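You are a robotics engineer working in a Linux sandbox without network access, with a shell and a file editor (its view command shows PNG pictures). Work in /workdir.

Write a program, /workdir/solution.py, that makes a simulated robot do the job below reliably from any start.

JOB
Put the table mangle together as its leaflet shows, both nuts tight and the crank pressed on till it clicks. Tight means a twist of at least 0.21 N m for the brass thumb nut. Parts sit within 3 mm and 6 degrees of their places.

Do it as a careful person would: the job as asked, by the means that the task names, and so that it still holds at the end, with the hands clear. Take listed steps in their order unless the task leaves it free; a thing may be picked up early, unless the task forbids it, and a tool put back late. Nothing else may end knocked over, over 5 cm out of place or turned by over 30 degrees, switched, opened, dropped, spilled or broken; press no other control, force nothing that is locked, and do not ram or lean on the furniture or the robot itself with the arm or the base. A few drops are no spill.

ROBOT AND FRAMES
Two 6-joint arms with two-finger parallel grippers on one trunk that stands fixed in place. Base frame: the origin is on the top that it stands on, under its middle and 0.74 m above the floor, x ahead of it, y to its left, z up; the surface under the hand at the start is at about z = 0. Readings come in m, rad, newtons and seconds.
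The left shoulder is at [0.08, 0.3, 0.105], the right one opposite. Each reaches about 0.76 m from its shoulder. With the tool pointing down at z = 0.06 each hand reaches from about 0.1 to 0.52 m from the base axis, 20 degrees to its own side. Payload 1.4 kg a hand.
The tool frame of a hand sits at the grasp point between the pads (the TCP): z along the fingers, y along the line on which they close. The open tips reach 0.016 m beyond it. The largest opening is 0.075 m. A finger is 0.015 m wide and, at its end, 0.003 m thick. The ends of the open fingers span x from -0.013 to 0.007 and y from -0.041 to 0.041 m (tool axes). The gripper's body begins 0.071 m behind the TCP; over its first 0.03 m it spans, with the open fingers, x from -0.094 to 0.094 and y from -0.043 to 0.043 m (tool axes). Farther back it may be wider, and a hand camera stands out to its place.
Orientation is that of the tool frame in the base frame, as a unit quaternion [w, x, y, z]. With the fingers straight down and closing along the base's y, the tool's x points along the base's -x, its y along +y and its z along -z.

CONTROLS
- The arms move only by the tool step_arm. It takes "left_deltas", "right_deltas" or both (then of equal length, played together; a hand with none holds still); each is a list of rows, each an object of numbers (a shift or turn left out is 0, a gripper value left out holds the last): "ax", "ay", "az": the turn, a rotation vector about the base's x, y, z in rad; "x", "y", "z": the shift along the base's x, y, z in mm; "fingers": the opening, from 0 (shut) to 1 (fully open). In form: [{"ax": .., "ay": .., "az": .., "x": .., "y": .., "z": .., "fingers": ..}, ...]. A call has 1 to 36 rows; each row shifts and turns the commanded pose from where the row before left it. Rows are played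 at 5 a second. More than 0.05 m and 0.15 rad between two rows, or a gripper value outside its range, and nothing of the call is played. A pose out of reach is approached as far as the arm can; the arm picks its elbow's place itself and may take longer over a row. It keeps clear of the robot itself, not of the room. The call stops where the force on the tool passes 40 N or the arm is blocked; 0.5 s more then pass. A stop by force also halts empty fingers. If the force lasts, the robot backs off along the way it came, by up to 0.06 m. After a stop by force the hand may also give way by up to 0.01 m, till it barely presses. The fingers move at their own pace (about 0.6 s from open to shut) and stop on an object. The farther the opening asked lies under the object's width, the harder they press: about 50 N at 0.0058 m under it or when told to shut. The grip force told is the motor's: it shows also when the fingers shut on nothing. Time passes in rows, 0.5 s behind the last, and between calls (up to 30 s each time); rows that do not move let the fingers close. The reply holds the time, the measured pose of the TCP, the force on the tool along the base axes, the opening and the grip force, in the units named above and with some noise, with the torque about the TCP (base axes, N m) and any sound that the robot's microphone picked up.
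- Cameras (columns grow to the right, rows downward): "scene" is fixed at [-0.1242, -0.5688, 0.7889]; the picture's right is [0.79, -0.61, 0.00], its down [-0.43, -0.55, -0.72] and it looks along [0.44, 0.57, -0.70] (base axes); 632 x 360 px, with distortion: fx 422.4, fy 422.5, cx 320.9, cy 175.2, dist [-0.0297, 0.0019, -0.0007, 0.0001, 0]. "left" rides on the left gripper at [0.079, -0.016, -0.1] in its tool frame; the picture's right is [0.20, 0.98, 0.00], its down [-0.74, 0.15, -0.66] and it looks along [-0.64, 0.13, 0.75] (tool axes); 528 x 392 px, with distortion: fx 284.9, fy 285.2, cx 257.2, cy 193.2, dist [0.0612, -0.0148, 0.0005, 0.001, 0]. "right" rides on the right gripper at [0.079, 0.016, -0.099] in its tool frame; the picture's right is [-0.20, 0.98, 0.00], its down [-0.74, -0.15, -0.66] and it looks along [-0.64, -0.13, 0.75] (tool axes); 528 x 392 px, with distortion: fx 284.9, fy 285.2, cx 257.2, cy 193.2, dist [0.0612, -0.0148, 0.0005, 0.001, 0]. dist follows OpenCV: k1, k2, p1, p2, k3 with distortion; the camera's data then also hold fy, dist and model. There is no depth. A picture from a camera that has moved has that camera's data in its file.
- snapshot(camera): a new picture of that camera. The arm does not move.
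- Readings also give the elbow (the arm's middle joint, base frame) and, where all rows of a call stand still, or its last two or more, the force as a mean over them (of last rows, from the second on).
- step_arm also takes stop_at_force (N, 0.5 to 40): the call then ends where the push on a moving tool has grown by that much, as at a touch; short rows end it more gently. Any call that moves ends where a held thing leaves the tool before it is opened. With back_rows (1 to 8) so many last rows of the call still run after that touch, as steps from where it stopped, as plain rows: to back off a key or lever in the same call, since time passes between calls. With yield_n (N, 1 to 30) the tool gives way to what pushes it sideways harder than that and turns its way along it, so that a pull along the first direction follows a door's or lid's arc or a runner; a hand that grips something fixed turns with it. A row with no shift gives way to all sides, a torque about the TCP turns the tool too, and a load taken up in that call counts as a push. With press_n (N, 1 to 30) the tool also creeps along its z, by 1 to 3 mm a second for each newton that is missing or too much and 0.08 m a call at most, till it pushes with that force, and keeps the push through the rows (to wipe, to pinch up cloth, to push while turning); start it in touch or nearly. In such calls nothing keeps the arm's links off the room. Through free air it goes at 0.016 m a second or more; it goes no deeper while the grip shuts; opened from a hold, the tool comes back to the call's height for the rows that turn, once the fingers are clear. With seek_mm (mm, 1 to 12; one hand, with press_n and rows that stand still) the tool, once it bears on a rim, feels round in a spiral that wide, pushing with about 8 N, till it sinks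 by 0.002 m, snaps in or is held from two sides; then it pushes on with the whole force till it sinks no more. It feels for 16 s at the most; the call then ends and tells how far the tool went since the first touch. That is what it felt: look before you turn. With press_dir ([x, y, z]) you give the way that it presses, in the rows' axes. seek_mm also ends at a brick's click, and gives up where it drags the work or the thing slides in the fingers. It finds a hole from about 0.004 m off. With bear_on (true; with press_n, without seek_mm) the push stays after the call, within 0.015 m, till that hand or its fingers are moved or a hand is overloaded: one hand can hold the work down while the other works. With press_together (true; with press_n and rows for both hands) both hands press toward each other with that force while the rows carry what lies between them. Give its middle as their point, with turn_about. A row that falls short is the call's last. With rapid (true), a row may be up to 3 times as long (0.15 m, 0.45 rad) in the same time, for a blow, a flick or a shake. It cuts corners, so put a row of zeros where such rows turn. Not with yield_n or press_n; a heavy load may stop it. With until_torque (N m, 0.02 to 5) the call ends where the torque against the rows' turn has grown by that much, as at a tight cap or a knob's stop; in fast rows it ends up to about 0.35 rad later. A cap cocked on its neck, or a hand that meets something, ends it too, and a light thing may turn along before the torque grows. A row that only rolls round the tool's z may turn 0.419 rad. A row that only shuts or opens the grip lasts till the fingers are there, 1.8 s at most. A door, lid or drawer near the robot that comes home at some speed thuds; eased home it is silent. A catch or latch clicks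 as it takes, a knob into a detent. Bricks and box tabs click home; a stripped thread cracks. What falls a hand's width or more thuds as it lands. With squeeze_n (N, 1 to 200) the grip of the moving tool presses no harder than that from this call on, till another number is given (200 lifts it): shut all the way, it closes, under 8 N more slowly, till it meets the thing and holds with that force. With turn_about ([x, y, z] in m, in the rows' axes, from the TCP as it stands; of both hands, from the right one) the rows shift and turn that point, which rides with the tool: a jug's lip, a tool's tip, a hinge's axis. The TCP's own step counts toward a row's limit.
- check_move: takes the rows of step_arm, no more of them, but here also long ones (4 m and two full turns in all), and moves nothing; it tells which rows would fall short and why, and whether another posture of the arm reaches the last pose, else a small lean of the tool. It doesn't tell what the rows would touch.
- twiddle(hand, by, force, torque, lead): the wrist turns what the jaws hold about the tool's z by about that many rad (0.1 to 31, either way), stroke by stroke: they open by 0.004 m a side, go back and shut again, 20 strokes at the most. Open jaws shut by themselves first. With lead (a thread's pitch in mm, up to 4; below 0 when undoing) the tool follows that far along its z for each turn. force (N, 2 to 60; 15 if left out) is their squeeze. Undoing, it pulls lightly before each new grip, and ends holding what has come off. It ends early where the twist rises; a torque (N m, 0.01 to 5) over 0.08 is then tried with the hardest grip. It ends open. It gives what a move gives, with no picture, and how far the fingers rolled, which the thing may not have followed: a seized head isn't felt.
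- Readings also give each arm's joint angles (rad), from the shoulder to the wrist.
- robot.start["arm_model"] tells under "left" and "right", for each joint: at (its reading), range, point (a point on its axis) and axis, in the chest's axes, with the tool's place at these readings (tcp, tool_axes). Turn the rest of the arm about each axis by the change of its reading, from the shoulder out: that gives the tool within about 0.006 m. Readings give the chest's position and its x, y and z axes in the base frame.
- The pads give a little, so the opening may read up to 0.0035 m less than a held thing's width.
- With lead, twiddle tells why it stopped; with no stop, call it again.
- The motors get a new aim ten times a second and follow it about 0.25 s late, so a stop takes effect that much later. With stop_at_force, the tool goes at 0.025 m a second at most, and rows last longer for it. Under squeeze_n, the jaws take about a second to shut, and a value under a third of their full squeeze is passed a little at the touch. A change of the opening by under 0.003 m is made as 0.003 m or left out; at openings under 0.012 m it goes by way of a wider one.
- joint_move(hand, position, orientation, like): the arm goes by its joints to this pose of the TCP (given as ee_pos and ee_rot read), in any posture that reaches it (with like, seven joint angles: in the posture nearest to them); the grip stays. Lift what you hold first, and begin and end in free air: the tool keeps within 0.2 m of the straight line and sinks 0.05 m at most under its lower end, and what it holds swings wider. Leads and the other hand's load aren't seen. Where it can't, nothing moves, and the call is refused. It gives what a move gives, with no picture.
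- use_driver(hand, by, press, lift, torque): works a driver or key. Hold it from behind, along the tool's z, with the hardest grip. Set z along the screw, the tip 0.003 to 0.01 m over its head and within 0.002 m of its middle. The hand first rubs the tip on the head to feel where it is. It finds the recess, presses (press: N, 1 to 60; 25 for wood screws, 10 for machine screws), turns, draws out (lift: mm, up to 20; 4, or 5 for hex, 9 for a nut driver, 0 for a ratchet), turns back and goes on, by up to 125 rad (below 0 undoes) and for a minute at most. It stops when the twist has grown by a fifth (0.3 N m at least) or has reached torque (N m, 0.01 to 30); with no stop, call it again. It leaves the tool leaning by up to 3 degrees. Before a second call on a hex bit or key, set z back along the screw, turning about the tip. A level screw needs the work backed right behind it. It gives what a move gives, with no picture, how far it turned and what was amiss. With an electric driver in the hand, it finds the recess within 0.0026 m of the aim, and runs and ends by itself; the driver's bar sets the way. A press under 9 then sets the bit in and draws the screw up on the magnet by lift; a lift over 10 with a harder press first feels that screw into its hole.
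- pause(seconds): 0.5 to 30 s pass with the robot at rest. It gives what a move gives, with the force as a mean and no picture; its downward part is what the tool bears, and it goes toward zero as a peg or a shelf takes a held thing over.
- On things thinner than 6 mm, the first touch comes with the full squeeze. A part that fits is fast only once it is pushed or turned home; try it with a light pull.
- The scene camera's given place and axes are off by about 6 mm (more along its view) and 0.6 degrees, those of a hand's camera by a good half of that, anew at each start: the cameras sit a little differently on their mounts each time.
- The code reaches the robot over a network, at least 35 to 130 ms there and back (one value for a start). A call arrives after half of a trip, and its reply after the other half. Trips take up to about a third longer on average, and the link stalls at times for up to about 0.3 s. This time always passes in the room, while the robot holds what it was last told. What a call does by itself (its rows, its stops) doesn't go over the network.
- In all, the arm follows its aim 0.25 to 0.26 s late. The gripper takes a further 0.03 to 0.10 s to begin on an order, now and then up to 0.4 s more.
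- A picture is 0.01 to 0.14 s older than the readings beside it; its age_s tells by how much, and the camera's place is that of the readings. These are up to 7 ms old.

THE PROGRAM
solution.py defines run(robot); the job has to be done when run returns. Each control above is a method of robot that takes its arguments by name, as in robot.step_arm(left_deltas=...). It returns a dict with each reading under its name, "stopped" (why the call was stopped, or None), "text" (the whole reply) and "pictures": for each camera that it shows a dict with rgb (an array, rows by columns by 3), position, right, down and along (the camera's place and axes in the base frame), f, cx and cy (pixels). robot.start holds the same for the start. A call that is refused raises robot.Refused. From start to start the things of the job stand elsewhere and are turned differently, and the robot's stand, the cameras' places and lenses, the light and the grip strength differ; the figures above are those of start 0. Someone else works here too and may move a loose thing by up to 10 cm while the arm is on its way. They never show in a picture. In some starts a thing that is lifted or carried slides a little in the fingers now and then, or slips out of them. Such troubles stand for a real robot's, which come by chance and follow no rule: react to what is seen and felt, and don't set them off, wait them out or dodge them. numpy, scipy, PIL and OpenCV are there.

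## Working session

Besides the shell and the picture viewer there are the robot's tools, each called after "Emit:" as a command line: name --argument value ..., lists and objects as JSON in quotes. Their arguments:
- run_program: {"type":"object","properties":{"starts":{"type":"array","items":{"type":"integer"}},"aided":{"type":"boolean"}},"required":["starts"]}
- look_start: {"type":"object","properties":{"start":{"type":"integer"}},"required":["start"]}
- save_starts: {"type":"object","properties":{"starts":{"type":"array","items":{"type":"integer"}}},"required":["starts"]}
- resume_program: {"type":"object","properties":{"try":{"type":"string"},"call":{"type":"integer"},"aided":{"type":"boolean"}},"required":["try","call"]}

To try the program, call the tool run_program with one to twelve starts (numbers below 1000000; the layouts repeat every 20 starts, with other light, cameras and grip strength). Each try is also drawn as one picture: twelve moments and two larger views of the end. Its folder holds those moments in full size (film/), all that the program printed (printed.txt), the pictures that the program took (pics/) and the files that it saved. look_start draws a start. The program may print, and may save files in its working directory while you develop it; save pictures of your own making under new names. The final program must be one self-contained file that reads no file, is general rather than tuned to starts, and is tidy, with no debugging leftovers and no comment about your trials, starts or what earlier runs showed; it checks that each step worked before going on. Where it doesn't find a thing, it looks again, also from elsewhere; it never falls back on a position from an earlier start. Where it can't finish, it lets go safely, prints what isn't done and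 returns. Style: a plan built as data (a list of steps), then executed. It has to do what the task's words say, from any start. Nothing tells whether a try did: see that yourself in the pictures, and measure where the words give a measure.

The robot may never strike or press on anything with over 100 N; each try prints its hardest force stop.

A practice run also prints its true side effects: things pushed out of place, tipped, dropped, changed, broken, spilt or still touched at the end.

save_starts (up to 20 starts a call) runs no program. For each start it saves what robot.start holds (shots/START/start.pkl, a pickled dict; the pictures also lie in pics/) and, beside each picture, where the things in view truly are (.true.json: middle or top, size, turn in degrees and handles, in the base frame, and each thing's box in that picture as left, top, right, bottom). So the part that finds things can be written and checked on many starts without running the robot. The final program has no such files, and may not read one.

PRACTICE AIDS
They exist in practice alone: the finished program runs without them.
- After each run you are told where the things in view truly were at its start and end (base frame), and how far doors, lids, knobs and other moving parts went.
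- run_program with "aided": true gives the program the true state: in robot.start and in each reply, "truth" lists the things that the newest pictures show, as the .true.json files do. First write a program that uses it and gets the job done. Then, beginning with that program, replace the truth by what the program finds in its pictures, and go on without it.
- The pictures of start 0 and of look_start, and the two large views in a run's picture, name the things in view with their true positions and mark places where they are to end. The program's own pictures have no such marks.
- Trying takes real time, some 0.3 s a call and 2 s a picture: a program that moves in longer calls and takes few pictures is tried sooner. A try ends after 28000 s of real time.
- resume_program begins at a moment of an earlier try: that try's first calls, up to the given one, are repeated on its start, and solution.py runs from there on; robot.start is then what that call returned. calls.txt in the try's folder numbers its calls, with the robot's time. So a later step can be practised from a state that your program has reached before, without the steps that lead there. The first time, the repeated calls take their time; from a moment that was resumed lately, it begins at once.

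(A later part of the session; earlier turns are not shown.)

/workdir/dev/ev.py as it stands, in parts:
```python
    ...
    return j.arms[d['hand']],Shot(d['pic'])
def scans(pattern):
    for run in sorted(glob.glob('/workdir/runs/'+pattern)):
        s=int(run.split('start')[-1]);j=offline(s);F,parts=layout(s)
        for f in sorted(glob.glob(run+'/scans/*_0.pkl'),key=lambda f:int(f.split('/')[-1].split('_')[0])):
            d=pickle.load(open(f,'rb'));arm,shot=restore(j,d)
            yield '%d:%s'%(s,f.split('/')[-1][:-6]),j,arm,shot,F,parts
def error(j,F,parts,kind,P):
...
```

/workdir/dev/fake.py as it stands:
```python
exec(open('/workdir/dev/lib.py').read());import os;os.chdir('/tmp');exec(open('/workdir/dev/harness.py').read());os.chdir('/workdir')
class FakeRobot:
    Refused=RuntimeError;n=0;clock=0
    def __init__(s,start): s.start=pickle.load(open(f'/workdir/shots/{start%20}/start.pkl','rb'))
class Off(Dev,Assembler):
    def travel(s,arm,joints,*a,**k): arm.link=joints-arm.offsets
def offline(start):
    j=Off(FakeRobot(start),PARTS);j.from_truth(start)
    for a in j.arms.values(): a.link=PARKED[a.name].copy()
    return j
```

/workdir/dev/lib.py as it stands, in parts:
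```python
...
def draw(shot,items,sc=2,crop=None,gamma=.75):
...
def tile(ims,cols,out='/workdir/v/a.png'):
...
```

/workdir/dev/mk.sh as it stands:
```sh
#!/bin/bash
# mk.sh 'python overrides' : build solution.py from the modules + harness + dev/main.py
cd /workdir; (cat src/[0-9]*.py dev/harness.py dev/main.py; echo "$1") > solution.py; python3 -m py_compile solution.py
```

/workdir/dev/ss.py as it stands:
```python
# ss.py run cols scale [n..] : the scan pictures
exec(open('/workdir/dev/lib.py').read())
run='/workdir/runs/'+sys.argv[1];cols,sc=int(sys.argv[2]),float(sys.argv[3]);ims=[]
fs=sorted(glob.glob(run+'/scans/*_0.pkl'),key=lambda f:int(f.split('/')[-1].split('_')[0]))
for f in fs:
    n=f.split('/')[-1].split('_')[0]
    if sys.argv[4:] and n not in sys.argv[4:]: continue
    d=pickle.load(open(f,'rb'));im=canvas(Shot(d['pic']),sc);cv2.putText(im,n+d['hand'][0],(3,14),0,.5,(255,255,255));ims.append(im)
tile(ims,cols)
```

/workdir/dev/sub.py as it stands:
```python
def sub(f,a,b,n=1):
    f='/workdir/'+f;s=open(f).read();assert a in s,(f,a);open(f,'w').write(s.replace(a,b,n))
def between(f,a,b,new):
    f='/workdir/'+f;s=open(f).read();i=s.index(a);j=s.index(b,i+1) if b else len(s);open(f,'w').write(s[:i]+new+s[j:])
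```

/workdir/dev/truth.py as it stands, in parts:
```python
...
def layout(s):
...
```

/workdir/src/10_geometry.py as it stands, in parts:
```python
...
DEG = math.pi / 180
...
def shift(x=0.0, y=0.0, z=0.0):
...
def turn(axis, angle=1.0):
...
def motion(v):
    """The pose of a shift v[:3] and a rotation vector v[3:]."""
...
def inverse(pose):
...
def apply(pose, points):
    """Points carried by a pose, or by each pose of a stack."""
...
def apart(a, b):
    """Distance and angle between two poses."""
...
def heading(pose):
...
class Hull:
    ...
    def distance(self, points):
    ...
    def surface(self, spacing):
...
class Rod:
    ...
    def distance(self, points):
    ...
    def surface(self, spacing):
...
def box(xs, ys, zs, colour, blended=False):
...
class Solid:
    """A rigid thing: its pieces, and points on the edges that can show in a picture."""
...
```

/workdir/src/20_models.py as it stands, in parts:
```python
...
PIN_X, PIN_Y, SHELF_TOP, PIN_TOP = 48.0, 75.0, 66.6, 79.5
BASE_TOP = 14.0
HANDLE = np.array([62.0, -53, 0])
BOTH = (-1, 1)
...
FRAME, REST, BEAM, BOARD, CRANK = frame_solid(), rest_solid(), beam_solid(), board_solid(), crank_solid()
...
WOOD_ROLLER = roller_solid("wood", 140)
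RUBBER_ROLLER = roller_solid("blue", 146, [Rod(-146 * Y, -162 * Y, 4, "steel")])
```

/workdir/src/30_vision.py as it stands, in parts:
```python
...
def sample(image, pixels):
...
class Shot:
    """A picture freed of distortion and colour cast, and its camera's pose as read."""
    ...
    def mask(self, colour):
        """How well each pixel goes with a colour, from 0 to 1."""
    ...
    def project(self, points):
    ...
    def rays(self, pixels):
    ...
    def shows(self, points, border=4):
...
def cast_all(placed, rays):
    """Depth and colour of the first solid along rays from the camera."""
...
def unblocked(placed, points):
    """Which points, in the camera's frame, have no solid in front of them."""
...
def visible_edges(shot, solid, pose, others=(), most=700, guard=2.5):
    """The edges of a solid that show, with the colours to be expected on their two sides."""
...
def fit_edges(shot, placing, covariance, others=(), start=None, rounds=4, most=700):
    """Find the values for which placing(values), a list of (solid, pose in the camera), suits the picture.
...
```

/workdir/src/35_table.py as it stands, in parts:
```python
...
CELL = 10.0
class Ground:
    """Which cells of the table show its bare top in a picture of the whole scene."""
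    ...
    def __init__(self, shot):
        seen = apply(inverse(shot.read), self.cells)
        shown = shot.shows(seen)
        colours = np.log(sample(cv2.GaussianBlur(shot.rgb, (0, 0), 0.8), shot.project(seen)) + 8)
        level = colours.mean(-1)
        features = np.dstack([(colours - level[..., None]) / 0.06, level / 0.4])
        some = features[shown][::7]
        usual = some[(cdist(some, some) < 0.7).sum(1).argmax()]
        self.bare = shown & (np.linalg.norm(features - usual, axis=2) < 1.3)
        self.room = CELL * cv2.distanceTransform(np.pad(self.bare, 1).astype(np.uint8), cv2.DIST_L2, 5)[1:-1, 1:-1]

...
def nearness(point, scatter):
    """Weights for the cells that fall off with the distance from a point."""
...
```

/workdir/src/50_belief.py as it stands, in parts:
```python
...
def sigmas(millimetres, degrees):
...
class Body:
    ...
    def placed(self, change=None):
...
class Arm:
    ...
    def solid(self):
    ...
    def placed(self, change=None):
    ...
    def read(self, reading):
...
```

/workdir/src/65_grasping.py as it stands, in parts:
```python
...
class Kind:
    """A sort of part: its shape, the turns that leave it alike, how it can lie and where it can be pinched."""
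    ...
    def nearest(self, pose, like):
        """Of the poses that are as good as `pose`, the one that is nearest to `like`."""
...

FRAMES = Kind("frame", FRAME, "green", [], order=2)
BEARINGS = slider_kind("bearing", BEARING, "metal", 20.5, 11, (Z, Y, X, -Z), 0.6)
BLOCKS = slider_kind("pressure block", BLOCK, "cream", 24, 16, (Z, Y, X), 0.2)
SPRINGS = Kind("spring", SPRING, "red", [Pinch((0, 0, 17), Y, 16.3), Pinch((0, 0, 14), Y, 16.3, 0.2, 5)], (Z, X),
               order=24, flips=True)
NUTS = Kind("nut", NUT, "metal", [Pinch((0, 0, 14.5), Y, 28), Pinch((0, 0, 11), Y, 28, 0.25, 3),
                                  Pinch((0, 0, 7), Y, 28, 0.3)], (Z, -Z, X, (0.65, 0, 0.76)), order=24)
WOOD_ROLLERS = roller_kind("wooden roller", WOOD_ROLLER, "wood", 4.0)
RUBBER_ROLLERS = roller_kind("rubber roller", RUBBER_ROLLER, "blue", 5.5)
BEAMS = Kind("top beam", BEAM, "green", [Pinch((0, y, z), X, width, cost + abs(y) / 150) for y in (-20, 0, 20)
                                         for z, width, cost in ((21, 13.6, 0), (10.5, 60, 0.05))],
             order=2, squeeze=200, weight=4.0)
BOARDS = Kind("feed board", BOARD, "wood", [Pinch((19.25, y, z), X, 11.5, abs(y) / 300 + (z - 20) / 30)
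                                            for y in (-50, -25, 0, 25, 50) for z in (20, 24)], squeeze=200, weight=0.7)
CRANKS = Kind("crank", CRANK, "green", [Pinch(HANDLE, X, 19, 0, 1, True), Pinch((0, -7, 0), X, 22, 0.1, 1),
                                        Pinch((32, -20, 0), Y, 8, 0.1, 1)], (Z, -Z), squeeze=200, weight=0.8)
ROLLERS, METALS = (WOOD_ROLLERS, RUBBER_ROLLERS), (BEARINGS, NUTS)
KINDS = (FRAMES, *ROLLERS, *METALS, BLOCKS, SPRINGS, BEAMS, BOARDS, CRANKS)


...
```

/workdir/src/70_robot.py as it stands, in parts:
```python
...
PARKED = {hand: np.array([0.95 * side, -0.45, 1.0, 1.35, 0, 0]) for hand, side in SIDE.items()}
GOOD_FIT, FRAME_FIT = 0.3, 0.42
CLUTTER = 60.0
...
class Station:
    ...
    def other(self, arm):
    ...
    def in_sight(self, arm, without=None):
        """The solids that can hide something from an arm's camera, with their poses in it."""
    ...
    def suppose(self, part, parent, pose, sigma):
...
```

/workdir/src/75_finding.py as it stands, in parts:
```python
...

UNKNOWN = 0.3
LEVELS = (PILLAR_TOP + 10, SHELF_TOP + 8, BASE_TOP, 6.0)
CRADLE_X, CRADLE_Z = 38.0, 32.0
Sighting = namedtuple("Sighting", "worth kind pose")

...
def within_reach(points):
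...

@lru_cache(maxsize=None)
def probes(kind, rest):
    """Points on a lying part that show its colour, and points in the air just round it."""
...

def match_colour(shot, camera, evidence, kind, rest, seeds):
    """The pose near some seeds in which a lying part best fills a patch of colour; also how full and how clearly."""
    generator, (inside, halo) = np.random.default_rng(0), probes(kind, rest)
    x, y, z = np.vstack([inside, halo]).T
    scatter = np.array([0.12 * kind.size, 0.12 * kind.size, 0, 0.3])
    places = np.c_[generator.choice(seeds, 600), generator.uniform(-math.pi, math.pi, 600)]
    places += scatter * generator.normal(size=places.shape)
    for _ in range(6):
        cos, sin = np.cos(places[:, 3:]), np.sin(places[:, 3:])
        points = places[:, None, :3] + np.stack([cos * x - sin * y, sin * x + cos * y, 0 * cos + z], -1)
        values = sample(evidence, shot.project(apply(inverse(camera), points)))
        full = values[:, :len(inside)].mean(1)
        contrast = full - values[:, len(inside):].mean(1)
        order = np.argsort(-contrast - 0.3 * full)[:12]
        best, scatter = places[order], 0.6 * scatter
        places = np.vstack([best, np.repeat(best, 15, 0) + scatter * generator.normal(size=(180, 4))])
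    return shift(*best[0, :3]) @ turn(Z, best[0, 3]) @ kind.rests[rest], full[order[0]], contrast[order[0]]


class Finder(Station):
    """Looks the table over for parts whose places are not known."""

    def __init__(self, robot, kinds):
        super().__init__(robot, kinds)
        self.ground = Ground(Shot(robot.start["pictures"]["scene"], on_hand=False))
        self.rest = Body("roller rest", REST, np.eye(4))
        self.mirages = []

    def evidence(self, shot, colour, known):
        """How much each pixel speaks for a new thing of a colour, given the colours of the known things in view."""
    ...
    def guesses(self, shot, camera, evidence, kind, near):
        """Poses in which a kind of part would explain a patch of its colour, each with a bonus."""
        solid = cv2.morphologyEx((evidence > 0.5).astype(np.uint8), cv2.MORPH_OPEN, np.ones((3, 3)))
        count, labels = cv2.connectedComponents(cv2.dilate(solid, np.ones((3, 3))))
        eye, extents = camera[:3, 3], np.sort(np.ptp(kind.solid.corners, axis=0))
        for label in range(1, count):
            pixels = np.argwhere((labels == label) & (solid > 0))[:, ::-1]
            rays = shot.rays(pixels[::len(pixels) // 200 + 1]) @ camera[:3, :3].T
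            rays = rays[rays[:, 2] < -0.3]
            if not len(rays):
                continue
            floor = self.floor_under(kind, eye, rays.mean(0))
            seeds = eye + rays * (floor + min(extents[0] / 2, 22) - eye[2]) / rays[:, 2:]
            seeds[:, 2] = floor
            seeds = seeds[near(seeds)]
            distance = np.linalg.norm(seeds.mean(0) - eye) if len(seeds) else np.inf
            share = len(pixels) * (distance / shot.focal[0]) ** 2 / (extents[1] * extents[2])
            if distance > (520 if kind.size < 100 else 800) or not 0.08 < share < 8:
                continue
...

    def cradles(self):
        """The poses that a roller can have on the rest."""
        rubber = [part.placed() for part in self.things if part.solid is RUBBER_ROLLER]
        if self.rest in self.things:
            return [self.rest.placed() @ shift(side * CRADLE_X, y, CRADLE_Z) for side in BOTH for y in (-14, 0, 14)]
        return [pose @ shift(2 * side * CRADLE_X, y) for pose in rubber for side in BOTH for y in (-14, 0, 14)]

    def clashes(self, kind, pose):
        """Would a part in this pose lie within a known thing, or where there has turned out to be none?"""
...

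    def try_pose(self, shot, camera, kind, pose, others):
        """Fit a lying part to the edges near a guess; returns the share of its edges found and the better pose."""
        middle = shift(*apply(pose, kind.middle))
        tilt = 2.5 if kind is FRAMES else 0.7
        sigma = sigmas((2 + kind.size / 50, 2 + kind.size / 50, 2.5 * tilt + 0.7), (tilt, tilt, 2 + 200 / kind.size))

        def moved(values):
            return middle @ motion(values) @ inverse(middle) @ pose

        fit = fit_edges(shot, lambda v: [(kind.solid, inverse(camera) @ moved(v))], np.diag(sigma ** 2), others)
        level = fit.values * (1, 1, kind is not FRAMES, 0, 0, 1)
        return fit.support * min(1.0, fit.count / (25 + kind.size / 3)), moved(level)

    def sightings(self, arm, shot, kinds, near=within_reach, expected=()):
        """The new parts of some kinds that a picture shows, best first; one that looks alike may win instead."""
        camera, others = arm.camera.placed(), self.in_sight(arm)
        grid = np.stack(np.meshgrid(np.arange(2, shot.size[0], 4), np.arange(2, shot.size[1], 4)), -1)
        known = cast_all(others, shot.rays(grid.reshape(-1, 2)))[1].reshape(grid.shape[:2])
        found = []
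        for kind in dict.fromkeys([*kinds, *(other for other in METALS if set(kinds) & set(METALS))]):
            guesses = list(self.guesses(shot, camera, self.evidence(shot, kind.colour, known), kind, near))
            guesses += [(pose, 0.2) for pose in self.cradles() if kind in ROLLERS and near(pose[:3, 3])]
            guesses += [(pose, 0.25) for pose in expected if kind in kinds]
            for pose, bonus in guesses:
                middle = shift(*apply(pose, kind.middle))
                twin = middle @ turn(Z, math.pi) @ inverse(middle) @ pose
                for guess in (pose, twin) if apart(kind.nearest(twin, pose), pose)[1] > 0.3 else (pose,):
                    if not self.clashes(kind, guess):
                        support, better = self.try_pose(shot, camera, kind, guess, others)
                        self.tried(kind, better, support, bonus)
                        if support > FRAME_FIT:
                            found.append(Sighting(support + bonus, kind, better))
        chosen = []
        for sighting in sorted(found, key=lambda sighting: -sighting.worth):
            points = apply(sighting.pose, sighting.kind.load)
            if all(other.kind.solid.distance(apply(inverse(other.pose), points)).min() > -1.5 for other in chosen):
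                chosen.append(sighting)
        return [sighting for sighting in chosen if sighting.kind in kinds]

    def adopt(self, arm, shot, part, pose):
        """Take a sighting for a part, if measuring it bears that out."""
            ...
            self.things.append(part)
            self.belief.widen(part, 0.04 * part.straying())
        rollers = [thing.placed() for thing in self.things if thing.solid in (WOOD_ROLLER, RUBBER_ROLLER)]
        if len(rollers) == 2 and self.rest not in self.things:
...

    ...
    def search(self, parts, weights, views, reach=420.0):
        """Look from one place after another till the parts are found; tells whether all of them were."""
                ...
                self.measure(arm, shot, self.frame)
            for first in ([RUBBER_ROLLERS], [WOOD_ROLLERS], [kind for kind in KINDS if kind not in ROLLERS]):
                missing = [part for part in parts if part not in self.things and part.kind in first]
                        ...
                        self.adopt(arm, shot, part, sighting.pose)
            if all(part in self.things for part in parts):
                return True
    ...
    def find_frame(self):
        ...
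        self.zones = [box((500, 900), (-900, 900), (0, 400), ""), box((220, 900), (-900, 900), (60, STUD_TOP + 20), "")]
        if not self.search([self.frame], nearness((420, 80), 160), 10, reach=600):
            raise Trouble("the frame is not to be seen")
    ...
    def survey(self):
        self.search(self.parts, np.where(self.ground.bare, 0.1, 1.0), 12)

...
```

View /workdir/v/a.png

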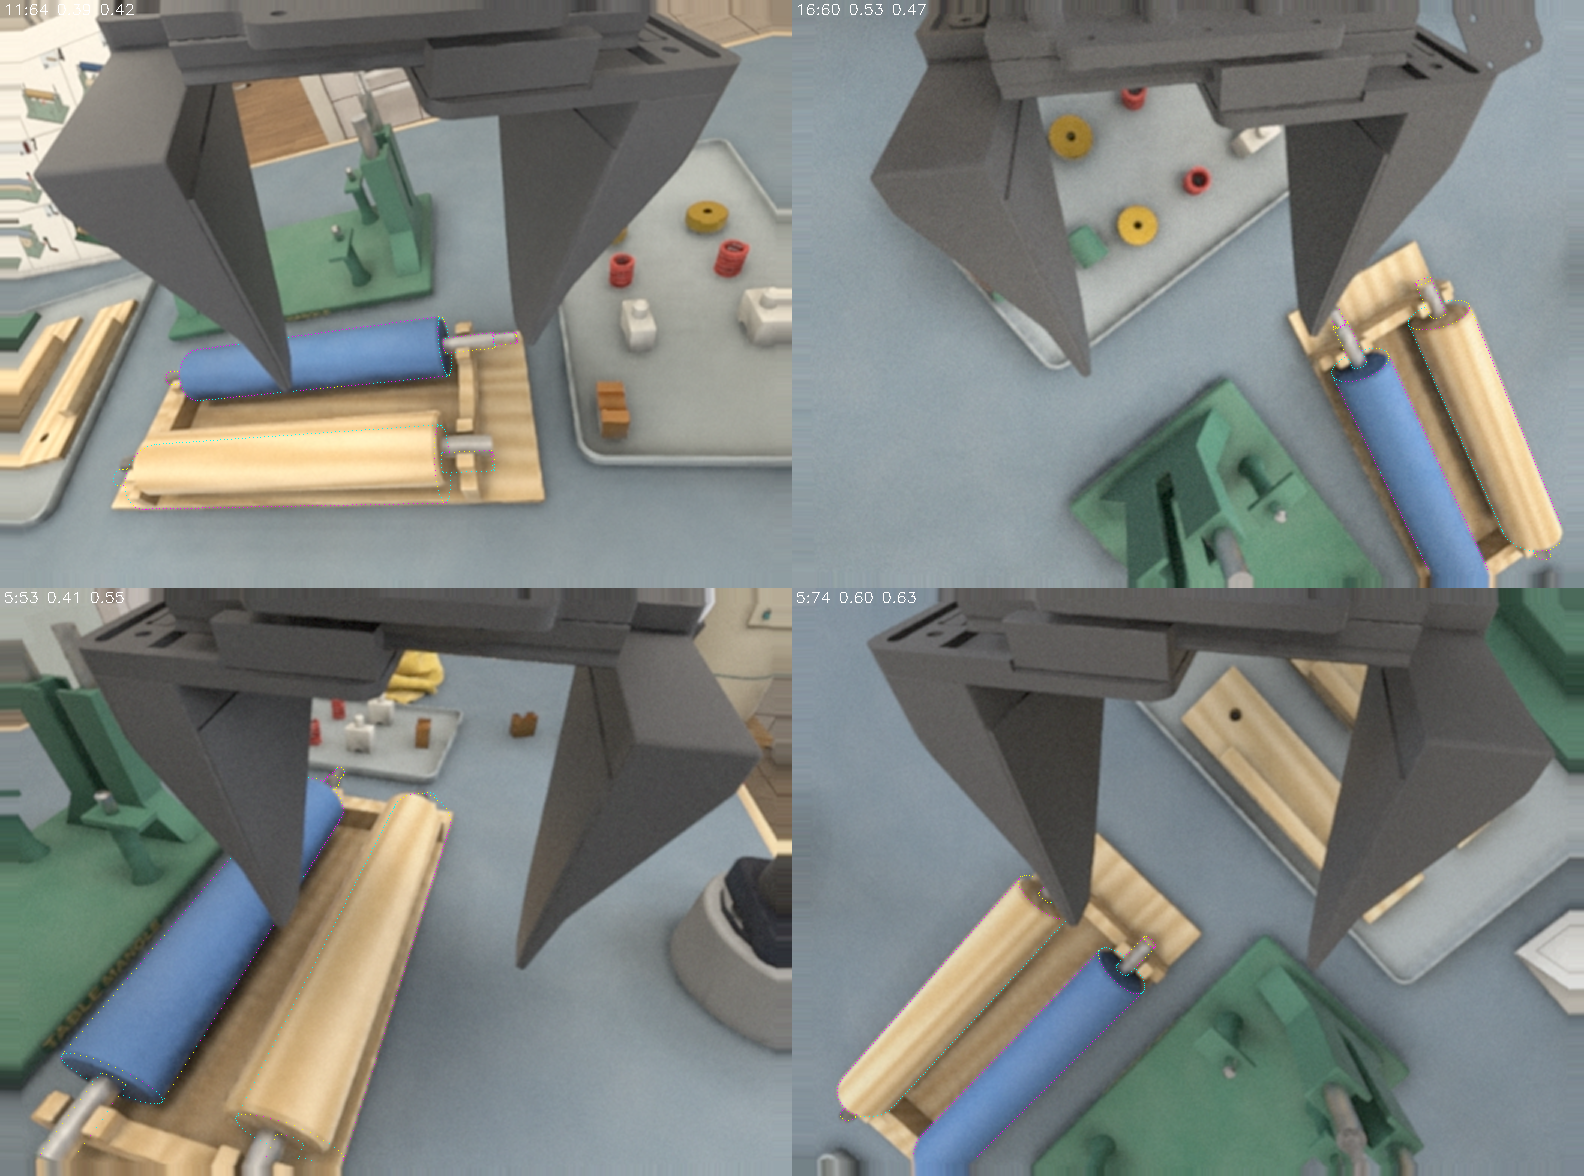

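```bash
cd /workdir && cat > /tmp/e.py <<'E'
exec(open('/workdir/dev/sub.py').read())
sub('src/20_models.py','BASE_TOP = 14.0\n','BASE_TOP, CRADLE_X, CRADLE_Z = 14.0, 38.0, 32.0\n')
s=open('/workdir/src/20_models.py').read()
open('/workdir/src/20_models.py','w').write(s+'LADEN_REST = Solid(REST.pieces + [piece.moved(shift(-CRADLE_X, 0, CRADLE_Z)) for piece in WOOD_ROLLER.pieces], 4)\n')
sub('src/65_grasping.py','''ROLLERS, METALS = (WOOD_ROLLERS, RUBBER_ROLLERS), (BEARINGS, NUTS)
KINDS = (FRAMES, *ROLLERS, *METALS, BLOCKS, SPRINGS, BEAMS, BOARDS, CRANKS)
''','''ROLLERS = (WOOD_ROLLERS, RUBBER_ROLLERS)
''')
sub('src/65_grasping.py','''FRAMES = Kind("frame", FRAME, "green", [], order=2)
''','''FRAMES = Kind("frame", FRAME, "green", [], order=2)
LADEN_RESTS = Kind("roller rest", LADEN_REST, "wood", [])
''')
F='src/75_finding.py'
sub(F,'''CRADLE_X, CRADLE_Z = 38.0, 32.0
''','''LOOKALIKES = {BEARINGS: NUTS, NUTS: BEARINGS, WOOD_ROLLERS: BOARDS, BOARDS: WOOD_ROLLERS}
CONVINCING, LESS_CLEAR = 0.9, {FRAMES: 0.7, RUBBER_ROLLERS: 0.72, CRANKS: 0.75}
''')
between(F,'    def cradles(self):','    def clashes','''    def cradles(self):
        """The poses that a roller can have on the rest."""
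        return [self.rest.placed() @ shift(side * CRADLE_X, 0, CRADLE_Z) for side in BOTH if self.rest in self.things]

''')
between(F,'    def try_pose(','    def adopt','''    def try_pose(self, shot, camera, kind, pose, others):
        """Fit a lying part to the edges near a guess; returns the share of its edges found and the better pose."""
        middle = shift(*apply(pose, kind.middle))
        tilt, rise = (2.5, 7) if kind is FRAMES else (0.7, min(2.5, kind.size / 60))
        sigma = sigmas((2 + kind.size / 40, 2 + kind.size / 40, rise), (tilt, tilt, 2 + 200 / kind.size))

        def moved(values):
            return middle @ motion(values) @ inverse(middle) @ pose

        fit = fit_edges(shot, lambda v: [(kind.solid, inverse(camera) @ moved(v))], np.diag(sigma ** 2), others)
        better = moved(fit.values * (1, 1, kind is not FRAMES, 0, 0, 1))
        seen = apply(inverse(camera) @ better, kind.load)
        shown = (shot.shows(seen) & unblocked(others, seen)).mean()
        return fit.support * min(1.0, fit.count / (25 + kind.size / 3), shown / (0.8 if kind.size < 250 else 0.6)), better

    def try_both_ways(self, shot, camera, kind, pose, others):
        """The same for a part that may also lie the other way round."""
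        support, pose = self.try_pose(shot, camera, kind, pose, others)
        middle = shift(*apply(pose, (kind.solid.pieces[0].corners.mean(0) if kind in ROLLERS else kind.middle)))
        twin = middle @ turn(Z, math.pi) @ inverse(middle) @ pose
        if apart(kind.nearest(twin, pose), pose)[1] < 0.3:
            return support, pose
        return max((self.try_pose(shot, camera, kind, each, others) for each in (pose, twin)), key=lambda tried: tried[0])

    def sightings(self, arm, shot, kinds, near=within_reach, expected=()):
        """The new parts of some kinds that a picture shows, best first; one that looks alike may win instead."""
        camera, others = arm.camera.placed(), self.in_sight(arm)
        grid = np.stack(np.meshgrid(np.arange(2, shot.size[0], 4), np.arange(2, shot.size[1], 4)), -1)
        known = cast_all(others, shot.rays(grid.reshape(-1, 2)))[1].reshape(grid.shape[:2])
        found = []
        for kind in dict.fromkeys([*kinds, *(LOOKALIKES.get(kind, kind) for kind in kinds)]):
            guesses = list(self.guesses(shot, camera, self.evidence(shot, kind.colour, known), kind, near))
            guesses += [(pose, 0.42) for pose in self.cradles() if kind is WOOD_ROLLERS and near(pose[:3, 3])]
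            guesses += [(pose, 0.36) for pose in expected if kind in kinds]
            for pose, bonus in guesses:
                if not self.clashes(kind, pose):
                    support, better = self.try_both_ways(shot, camera, kind, pose, others)
                    self.tried(kind, better, support, bonus)
                    if support > FRAME_FIT and support + bonus > LESS_CLEAR.get(kind, CONVINCING):
                        found.append(Sighting(support + bonus, kind, better))
        chosen = []
        for sighting in sorted(found, key=lambda sighting: -sighting.worth):
            points = apply(sighting.pose, sighting.kind.load)
            if all(other.kind.solid.distance(apply(inverse(other.pose), points)).min() > -1.5 for other in chosen):
                chosen.append(sighting)
        return [sighting for sighting in chosen if sighting.kind in kinds]

    def find_rest(self, arm, shot):
        """Make out the rest under the rubber roller, with the wooden one beside it."""
        for roller in [thing.placed() for thing in self.things if thing.solid is RUBBER_ROLLER]:
            guesses = [shift(*roller[:2, 3]) @ turn(Z, heading(roller) + angle) @ shift(-CRADLE_X) for angle in (0, math.pi)]
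            support, pose = max((self.try_pose(shot, arm.camera.placed(), LADEN_RESTS, guess, self.in_sight(arm))
                                 for guess in guesses), key=lambda tried: tried[0])
            self.tried(LADEN_RESTS, pose, support, 0)
            if support > REST_FIT:
                self.rest.local = pose
                self.things.append(self.rest)

''')
between(F,'        rollers = [thing.placed() for thing in self.things if thing.solid in','    def scan','\n')
between(F,'            for first in ([RUBBER_ROLLERS]','            if all(part in self.things','''            for first in (True, False):
                missing = [part for part in parts if part not in self.things and (part.kind is RUBBER_ROLLERS) == first]
                for sighting in self.sightings(arm, shot, [part.kind for part in missing]) if missing else ():
                    for part in [part for part in missing if part.kind is sighting.kind and part not in self.things][:1]:
                        self.adopt(arm, shot, part, sighting.pose)
                if first and self.rest not in self.things:
                    self.find_rest(arm, shot)
''')
sub('src/70_robot.py','GOOD_FIT, FRAME_FIT = 0.3, 0.42','GOOD_FIT, FRAME_FIT, REST_FIT = 0.3, 0.42, 0.38')
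E
python3 /tmp/e.py; cat > dev/ev3.py <<'E'
# replay of the survey's pictures through the detector
exec(open('/workdir/dev/ev.py').read().split("if __name__")[0])
rows={}
for tag,j,arm,shot,F,parts in scans(sys.argv[1]):
    def tried(kind,pose,support,bonus):
        if kind is LADEN_RESTS:
            R=[T for k,T in parts if k is WOOD_ROLLERS][0]@shift(CRADLE_X,0,-CRADLE_Z);d,a=apart(F@inverse(j.frame.local)@pose,R)
        else: d,a=error(j,F,parts,kind,pose)
        if kind is WOOD_ROLLERS: a=min(a,math.pi-a)
        rows.setdefault(kind.name,[]).append((d<(7 if kind is not FRAMES else 45) and a<12*DEG,support,bonus,tag,d,a/DEG))
    j.tried=tried
    if j.frame not in j.things: j.zones=[box((500,900),(-900,900),(0,400),"")];j.sightings(arm,shot,[FRAMES]);continue
    p=[p for p in j.parts if p.kind is RUBBER_ROLLERS][0]
    for x in j.sightings(arm,shot,[RUBBER_ROLLERS])[:1]: j.suppose(p,None,x.pose,sigmas(1,1));j.things.append(p)
    j.find_rest(arm,shot)
    j.sightings(arm,shot,[WOOD_ROLLERS])
for k,r in rows.items():
    r=sorted(set(r),key=lambda r:-r[1]-r[2]);print(k,'TRUE',' '.join('%.2f/%.2f'%x[1:3] for x in r if x[0]))
    for x in [x for x in r if not x[0]][:6]: print('    false sup %.2f bonus %.2f %s err %.0f/%.0f'%x[1:])
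E
export OMP_NUM_THREADS=1; time python3 dev/ev3.py '021_*'
```

```text
frame TRUE 0.61/0.31 0.59/0.26 0.61/0.19 0.56/0.24
    false sup 0.30 bonus 0.23 16:16 err 59/11
    false sup 0.26 bonus 0.25 16:20 err 48/11
    false sup 0.23 bonus 0.25 16:19 err 59/11
    false sup 0.23 bonus 0.24 5:16 err 56/1
    false sup 0.12 bonus 0.24 5:18 err 60/26
wooden roller TRUE 0.78/0.42 0.77/0.42 0.76/0.42 0.71/0.42 0.69/0.42 0.78/0.20 0.37/0.42
    false sup 0.52 bonus 0.35 11:67 err 292/80
    false sup 0.52 bonus 0.35 11:67 err 292/80
    false sup 0.52 bonus 0.34 5:45 err 372/88
    false sup 0.51 bonus 0.31 5:48 err 731/90
    false sup 0.50 bonus 0.31 16:67 err 339/83
    false sup 0.50 bonus 0.30 16:67 err 339/83
feed board TRUE 0.86/0.34 0.82/0.37 0.87/0.32 0.84/0.34 0.79/0.36 0.79/0.36 0.80/0.35 0.84/0.30 0.84/0.30 0.80/0.34 0.76/0.37 0.74/0.37 0.77/0.32 0.72/0.33 0.77/0.27 0.67/0.37 0.66/0.38 0.66/0.37 0.54/0.33 0.53/0.32 0.52/0.33 0.42/0.26
    false sup 0.50 bonus 0.34 11:44 err 29/0
    false sup 0.60 bonus 0.23 5:71 err 949/177
    false sup 0.48 bonus 0.34 0:71 err 35/1
    false sup 0.58 bonus 0.24 16:71 err 994/173
    false sup 0.48 bonus 0.30 16:53 err 44/1
    false sup 0.46 bonus 0.25 0:62 err 967/178
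rubber roller TRUE 0.63/0.36 0.68/0.28 0.54/0.37 0.56/0.27 0.42/0.32 0.42/0.32 0.50/0.23 0.46/0.27 0.40/0.23 0.32/0.26 0.34/0.21
    false sup 0.56 bonus 0.31 5:53 err 6/179
    false sup 0.56 bonus 0.31 5:53 err 6/179
    false sup 0.49 bonus 0.32 16:60 err 6/180
    false sup 0.49 bonus 0.20 11:61 err 9/180
    false sup 0.34 bonus 0.20 11:61 err 26/0
    false sup 0.15 bonus 0.22 5:59 err 818/150
roller rest TRUE 0.68/0.00 0.61/0.00 0.61/0.00 0.60/0.00 0.58/0.00 0.40/0.00 0.29/0.00 0.25/0.00
    false sup 0.18 bonus 0.00 16:51 err 49/180
real	0m24.377s
user	0m24.497s
sys	0m0.228s
```

```bash
cd /workdir && cat > /tmp/t.py <<'E'
exec(open('/workdir/dev/ev.py').read().split("if __name__")[0])
print([round(heading(T)/DEG) for s in range(20) for k,T in layout(s)[1] if k is RUBBER_ROLLERS])
print([round((inverse(layout(s)[0])@T)[0,3]) for s in range(20) for k,T in layout(s)[1] if k is RUBBER_ROLLERS])
ims=[]
for tag,j,arm,shot,F,parts in scans('021_*'):
    camera,others=arm.camera.placed(),j.in_sight(arm)
    if j.frame not in j.things:
        j.zones=[box((500,900),(-900,900),(0,400),"")]
        grid = np.stack(np.meshgrid(np.arange(2, shot.size[0], 4), np.arange(2, shot.size[1], 4)), -1)
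        known = cast_all(others, shot.rays(grid.reshape(-1, 2)))[1].reshape(grid.shape[:2])
        for pose,bonus in j.guesses(shot,camera,j.evidence(shot,'green',known),FRAMES,within_reach):
            g=np.random.default_rng(0);r=[j.try_pose(shot,camera,FRAMES,pose@motion(g.normal(size=6)*sigmas((14,20,0),(0,0,6))*(k>0)),others) for k in range(10)]
            print(tag,'%.0f/%.0f'%tuple(np.array(error(j,F,parts,FRAMES,pose))/(1,DEG)),['%.2f'%x[0] for x in r])
            ims.append(draw(shot,[visible_edges(shot,FRAME,inverse(camera)@pose,others,3000)],.9))
    else:
        T=[j.frame.local@inverse(F)@T for k,T in parts if k is RUBBER_ROLLERS][0]
        a,P=j.try_pose(shot,camera,RUBBER_ROLLERS,T,others)
        if a>.3: print(tag,'rubber %.2f'%a,'%.2f %.2f'%tuple(j.try_pose(shot,camera,RUBBER_ROLLERS,Q,others)[0] for Q in (P,P@turn(Z,math.pi))))
tile(ims,3)
E
export OMP_NUM_THREADS=1; python3 /tmp/t.py
```

```text
[7, 14, 6, -2, 6, 0, 0, -1, 1, 13, -7, 1, 3, 5, 0, -3, 0, -1, -2, 2]
[-155, -161, -144, -137, -146, -139, -165, -140, -140, -166, -161, -153, -146, -150, -134, -158, -146, -165, -151, -146]
0:16 17/7 ['0.56', '0.57', '0.23', '0.56', '0.57', '0.56', '0.57', '0.40', '0.22', '0.50']
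0:42 rubber 0.50 0.50 0.40
0:47 rubber 0.33 0.32 0.30
0:71 rubber 0.53 0.54 0.50
11:17 16/0 ['0.61', '0.28', '0.61', '0.34', '0.26', '0.62', '0.45', '0.16', '0.12', '0.29']
11:55 rubber 0.55 0.55 0.55
11:61 rubber 0.51 0.51 0.49
11:64 rubber 0.41 0.41 0.36
11:69 rubber 0.47 0.46 0.42
16:16 71/16 ['0.30', '0.18', '0.14', '0.19', '0.23', '0.23', '0.20', '0.16', '0.16', '0.28']
16:19 72/12 ['0.23', '0.14', '0.33', '0.15', '0.21', '0.25', '0.17', '0.13', '0.11', '0.24']
16:20 72/11 ['0.26', '0.17', '0.30', '0.16', '0.26', '0.27', '0.22', '0.12', '0.12', '0.24']
16:25 233/44 ['0.14', '0.21', '0.11', '0.22', '0.20', '0.16', '0.34', '0.19', '0.21', '0.15']
16:25 27/6 ['0.61', '0.31', '0.49', '0.31', '0.40', '0.46', '0.23', '0.22', '0.31', '0.61']
16:51 rubber 0.68 0.68 0.57
16:60 rubber 0.48 0.47 0.49
16:67 rubber 0.41 0.41 0.38
5:16 64/4 ['0.23', '0.23', '0.36', '0.23', '0.18', '0.35', '0.30', '0.15', '0.13', '0.27']
5:18 69/25 ['0.12', '0.13', '0.11', '0.13', '0.13', '0.13', '0.15', '0.16', '0.13', '0.12']
5:20 28/3 ['0.59', '0.58', '0.36', '0.59', '0.59', '0.59', '0.59', '0.58', '0.59', '0.58']
5:45 rubber 0.34 0.34 0.32
5:53 rubber 0.55 0.55 0.56
5:68 rubber 0.41 0.40 0.37
5:74 rubber 0.63 0.63 0.53
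```

View /workdir/v/a.png

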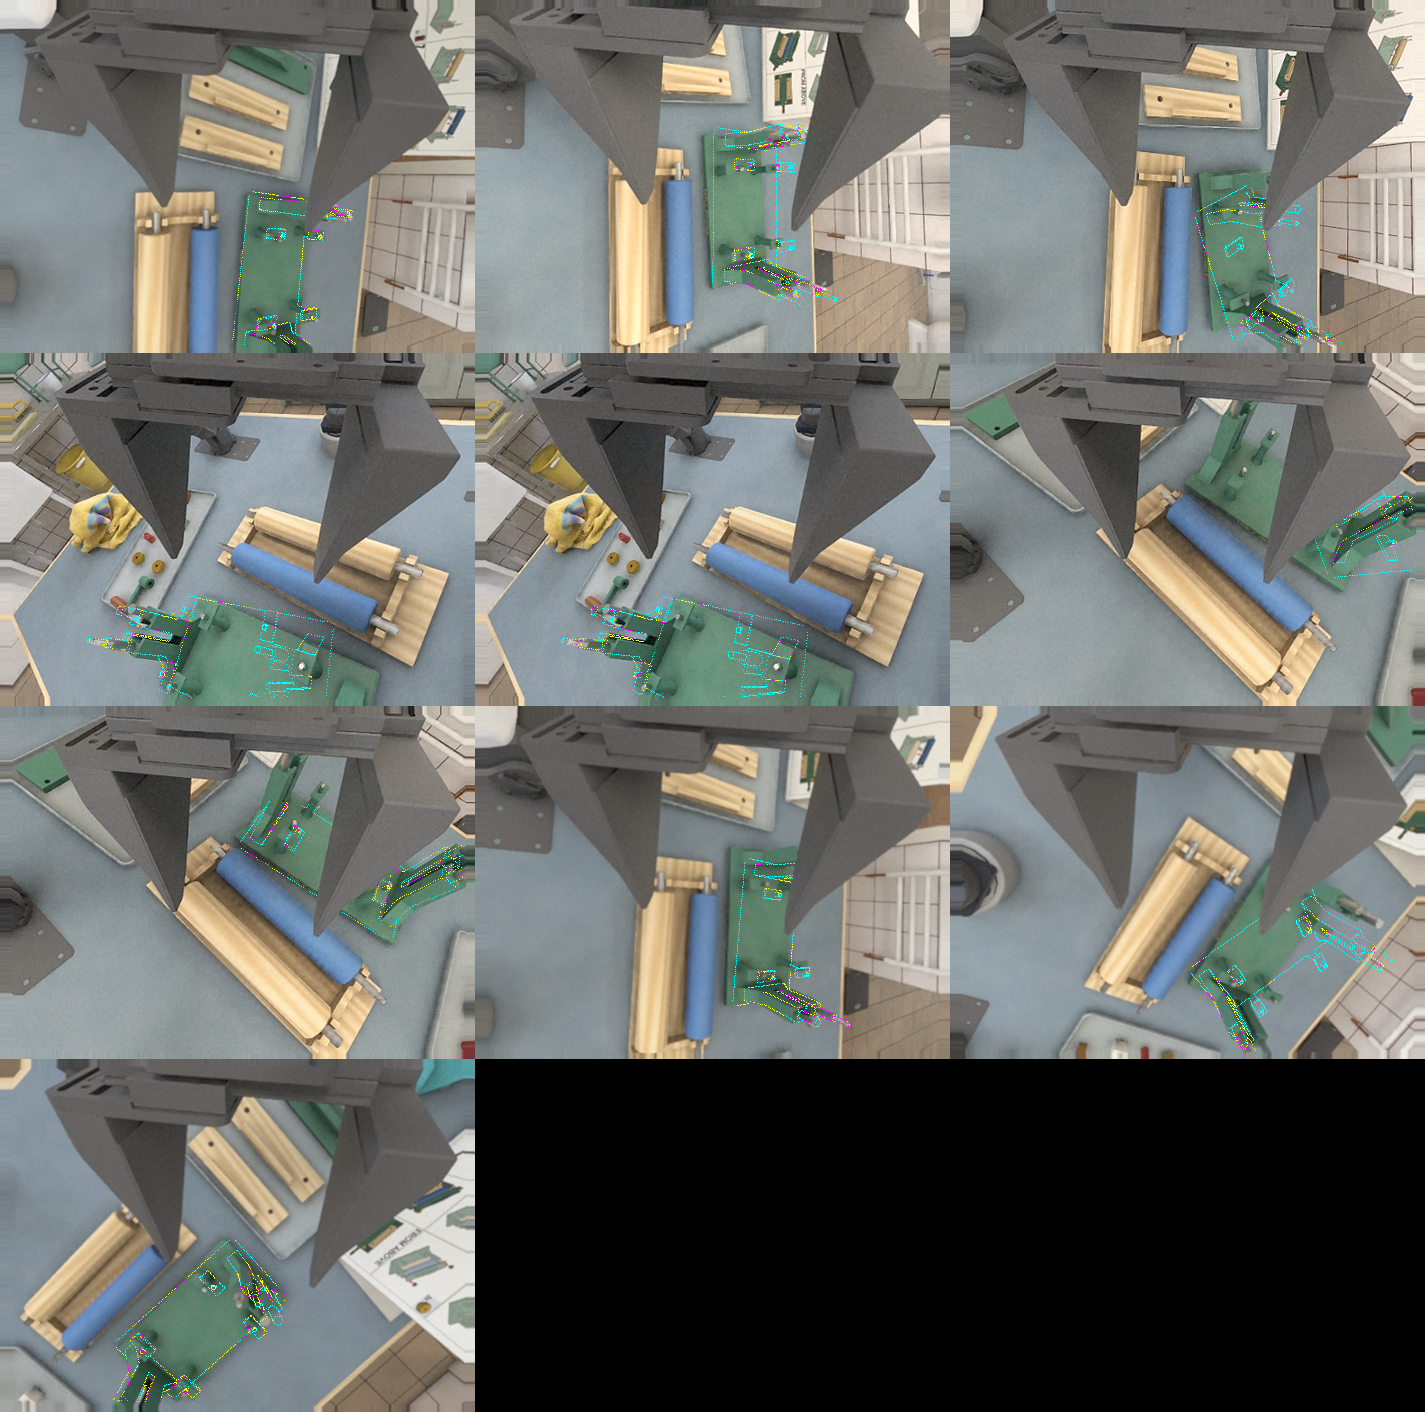

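```bash
cd /workdir && cat > /tmp/e.py <<'E'
exec(open('/workdir/dev/sub.py').read())
F='src/75_finding.py'
between(F,'def match_colour','class Finder','''def match_colour(shot, camera, evidence, kind, rest, seeds):
    """The pose in which a lying part best fills and covers a patch of colour; also how full and how clearly.

    The seeds are points of the patch, as they would lie at the part's middle height.
    """
    generator, (inside, halo) = np.random.default_rng(0), probes(kind, rest)
    x, y, z = np.vstack([inside, halo]).T
    patch = apply(inverse(camera), generator.choice(seeds, 30))
    grain = shot.focal[0] * kind.size / 12 / patch[:, 2].mean()
    scatter = np.array([0.12 * kind.size, 0.12 * kind.size, 0, 0.3])
    places = np.c_[generator.choice(seeds, 600) - middle_height(kind) * Z, generator.uniform(-math.pi, math.pi, 600)]
    places += scatter * generator.normal(size=places.shape)
    for _ in range(6):
        cos, sin = np.cos(places[:, 3:]), np.sin(places[:, 3:])
        points = places[:, None, :3] + np.stack([cos * x - sin * y, sin * x + cos * y, 0 * cos + z], -1)
        pixels = shot.project(apply(inverse(camera), points))
        values = sample(evidence, pixels)
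        full = values[:, :len(inside)].mean(1)
        contrast = full - values[:, len(inside):].mean(1)
        gaps = cdist(pixels[:, :len(inside)].reshape(-1, 2), shot.project(patch)).reshape(len(places), len(inside), -1).min(1)
        order = np.argsort(-contrast - 0.3 * full - COVER * (1 / (1 + (gaps / grain) ** 4)).mean(1))[:12]
        best, scatter = places[order], 0.6 * scatter
        places = np.vstack([best, np.repeat(best, 15, 0) + scatter * generator.normal(size=(180, 4))])
    return shift(*best[0, :3]) @ turn(Z, best[0, 3]) @ kind.rests[rest], full[order[0]], contrast[order[0]]


''')
sub(F,'''@lru_cache(maxsize=None)
def probes''','''def middle_height(kind):
    return min(np.ptp(kind.solid.corners, axis=0).min() / 2, 22)


@lru_cache(maxsize=None)
def probes''')
sub(F,'''            seeds = eye + rays * (floor + min(extents[0] / 2, 22) - eye[2]) / rays[:, 2:]
            seeds[:, 2] = floor
''','''            seeds = eye + rays * (floor + middle_height(kind) - eye[2]) / rays[:, 2:]
''')
sub(F,'UNKNOWN = 0.3\n','UNKNOWN, COVER = 0.3, 1.0\n')
E
python3 /tmp/e.py; cat > /tmp/t.py <<'E'
exec(open('/workdir/dev/ev.py').read().split("if __name__")[0])
res={}
for tag,j,arm,shot,F,parts in scans('021_*'):
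    camera,others=arm.camera.placed(),j.in_sight(arm)
    grid = np.stack(np.meshgrid(np.arange(2, shot.size[0], 4), np.arange(2, shot.size[1], 4)), -1)
    known = cast_all(others, shot.rays(grid.reshape(-1, 2)))[1].reshape(grid.shape[:2])
    for UNKNOWN,COVER in ((.3,0),(.3,1),(.45,1),(.45,2),(.3,2)):
      for kind in ([FRAMES] if j.frame not in j.things else [BOARDS,BEAMS]):
        for pose,bonus in j.guesses(shot,camera,j.evidence(shot,kind.colour,known),kind,within_reach):
            d=error(j,F,parts,kind,pose)[0]
            if d<100:
                sup,P=j.try_both_ways(shot,camera,kind,pose,others);e=error(j,F,parts,kind,P)
                res.setdefault((kind.name,UNKNOWN,COVER),[]).append((d,sup,e[0]<(45 if kind is FRAMES else 7) and e[1]<.2))
for k,r in sorted(res.items()): r=np.array(r);print(k,len(r),'median err %.0f'%np.median(r[:,0]),'good',((r[:,1]>.5)&(r[:,2]>0)).sum(),'bad',((r[:,1]>.5)&(r[:,2]==0)).sum(),r[:,0].astype(int) if k[0]=='frame' else '')
E
export OMP_NUM_THREADS=1; time python3 /tmp/t.py
```

```text
('feed board', 0.3, 0) 32 median err 8 good 22 bad 1 
('feed board', 0.3, 1) 31 median err 7 good 20 bad 1 
('feed board', 0.3, 2) 31 median err 7 good 20 bad 0 
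('feed board', 0.45, 1) 33 median err 7 good 20 bad 1 
('feed board', 0.45, 2) 33 median err 7 good 21 bad 1 
('frame', 0.3, 0) 10 median err 46 good 4 bad 0 [18 26 70 72 71  7  8 64 67 27]
('frame', 0.3, 1) 9 median err 34 good 4 bad 0 [22 25 48 71 72 19 33 57 28]
('frame', 0.3, 2) 9 median err 33 good 5 bad 0 [18 34 48 72 72 18 32 32 26]
('frame', 0.45, 1) 9 median err 33 good 4 bad 0 [21 25 49 71 69 18 33 56 26]
('frame', 0.45, 2) 9 median err 32 good 3 bad 0 [22 28 48 71 71 20 32 32 24]
('top beam', 0.3, 0) 13 median err 28 good 4 bad 2 
('top beam', 0.3, 1) 11 median err 25 good 4 bad 2 
('top beam', 0.3, 2) 11 median err 28 good 4 bad 1 
('top beam', 0.45, 1) 13 median err 25 good 5 bad 1 
('top beam', 0.45, 2) 13 median err 23 good 5 bad 1 
real	0m56.533s
user	0m56.938s
sys	0m0.427s
```

```bash
cd /workdir && cat > /tmp/e.py <<'E'
exec(open('/workdir/dev/sub.py').read())
F='src/75_finding.py'
between(F,'def match_colour','class Finder','''def match_colour(shot, camera, evidence, kind, rest, seeds):
    """The pose near some seeds in which a lying part best fills a patch of colour; also how full and how clearly."""
    generator, (inside, halo) = np.random.default_rng(0), probes(kind, rest)
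    x, y, z = np.vstack([inside, halo]).T
    scatter = np.array([0.12 * kind.size, 0.12 * kind.size, 0, 0.3])
    places = np.c_[generator.choice(seeds, 600), generator.uniform(-math.pi, math.pi, 600)]
    places += scatter * generator.normal(size=places.shape)
    for _ in range(6):
        cos, sin = np.cos(places[:, 3:]), np.sin(places[:, 3:])
        points = places[:, None, :3] + np.stack([cos * x - sin * y, sin * x + cos * y, 0 * cos + z], -1)
        values = sample(evidence, shot.project(apply(inverse(camera), points)))
        full = values[:, :len(inside)].mean(1)
        contrast = full - values[:, len(inside):].mean(1)
        order = np.argsort(-contrast - 0.3 * full)[:12]
        best, scatter = places[order], 0.6 * scatter
        places = np.vstack([best, np.repeat(best, 15, 0) + scatter * generator.normal(size=(180, 4))])
    return shift(*best[0, :3]) @ turn(Z, best[0, 3]) @ kind.rests[rest], full[order[0]], contrast[order[0]]


''')
between(F,'def middle_height','@lru_cache','')
sub(F,'''            seeds = eye + rays * (floor + middle_height(kind) - eye[2]) / rays[:, 2:]
''','''            seeds = eye + rays * (floor + min(extents[0] / 2, 22) - eye[2]) / rays[:, 2:]
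            seeds[:, 2] = floor
''')
sub(F,'UNKNOWN, COVER = 0.3, 1.0\n','UNKNOWN = 0.3\n')
sub('src/35_table.py','''        self.room = CELL''','''        self.shown = shown
        self.green = cv2.GaussianBlur(shown * sample(shot.mask("green"), shot.project(seen)), (0, 0), 5) ** 4
        self.room = CELL''')
E
python3 /tmp/e.py; cat > /tmp/t.py <<'E'
exec(open('/workdir/dev/fake.py').read())
ims=[]
for s in range(20):
    g=Ground(Shot(FakeRobot(s).start['pictures']['scene'],on_hand=False));F=layout(s)[0];w=g.green*within_reach(Ground.cells)*(1)
    c=(Ground.cells*w[...,None]).sum((0,1))/w.sum();print(s,(c-F[:3,3])[:2].round(),'%.3f'%w.max(),end=' | ')
    im=np.dstack([255*g.bare*.4+60*~g.shown,255*w/w.max(),0*w]).astype(np.uint8)
    p=apply(F,FRAME.surface[FRAME.surface[:,2]<1][::60]);im[((p[:,0]-20)/10).round().astype(int),((p[:,1]+640)/10).round().astype(int),2]=200
    ims.append(cv2.resize(im[::-1,::-1],None,fx=2,fy=2,interpolation=0))
tile(ims,4)
E
export OMP_NUM_THREADS=1; time python3 /tmp/t.py
```

```text
0 [ -6. 166.] 0.527 | 1 [3. 2.] 0.551 | 2 [-4. 96.] 0.684 | 3 [ 6. 36.] 0.630 | 4 [  5. 132.] 0.551 | 5 [  5. -19.] 0.632 | 6 [-15.  -8.] 0.582 | 7 [16. 13.] 0.627 | 8 [-16.  94.] 0.390 | 9 [ 25. 124.] 0.347 | 10 [-22. 152.] 0.264 | 11 [-65. 253.] 0.152 | 12 [22. 96.] 0.338 | 13 [ -4. 262.] 0.494 | 14 [-31. 190.] 0.155 | 15 [ -5. -17.] 0.649 | 16 [-19. 109.] 0.103 | 17 [  7. 117.] 0.704 | 18 [ 28. 166.] 0.692 | 19 [12. 85.] 0.659 | 
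real	0m1.454s
user	0m1.318s
sys	0m0.182s
```

View /workdir/v/a.png

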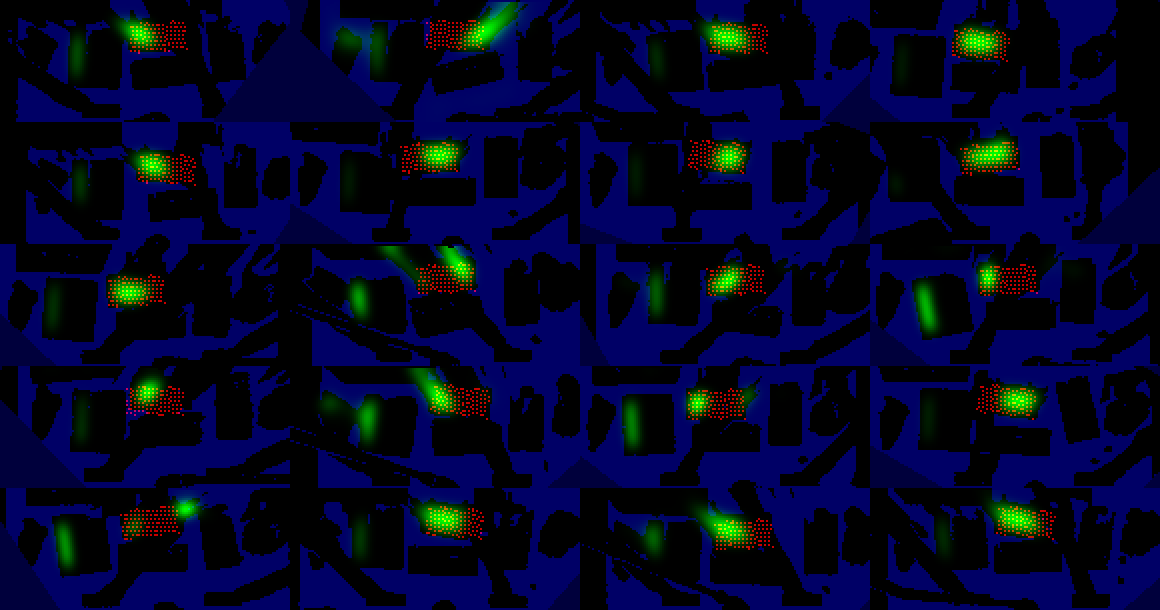

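```bash
cd /workdir && cat > /tmp/e.py <<'E'
exec(open('/workdir/dev/sub.py').read())
F='src/75_finding.py'
between('src/35_table.py','        self.shown = shown','        self.room = CELL','        self.covered = shown & ~self.bare\n')
sub(F,'''self.search(self.parts, np.where(self.ground.bare, 0.1, 1.0), 12)''','''self.search(self.parts, np.where(self.ground.covered, 1.0, 0.15) * nearness(self.frame.middle, 380), 14)''')
sub(F,'''nearness((420, 80), 160), 10, reach=600)''','''nearness(400 * X, 170), 14, reach=600)''')
sub(F,'''        """The same for a part that may also lie the other way round."""''','''        """The same for a part that may also lie the other way round; in doubt it faces as it is to be fitted."""''')
sub(F,'''        return max((self.try_pose(shot, camera, kind, each, others) for each in (pose, twin)), key=lambda tried: tried[0])
''','''        both = [self.try_pose(shot, camera, kind, each, others) for each in (pose, twin)]
        return max(both, key=lambda tried: tried[0] + 0.02 * tried[1][0, 0])
''')
E
python3 /tmp/e.py; dev/mk.sh ''
```

```text
(no output)
```

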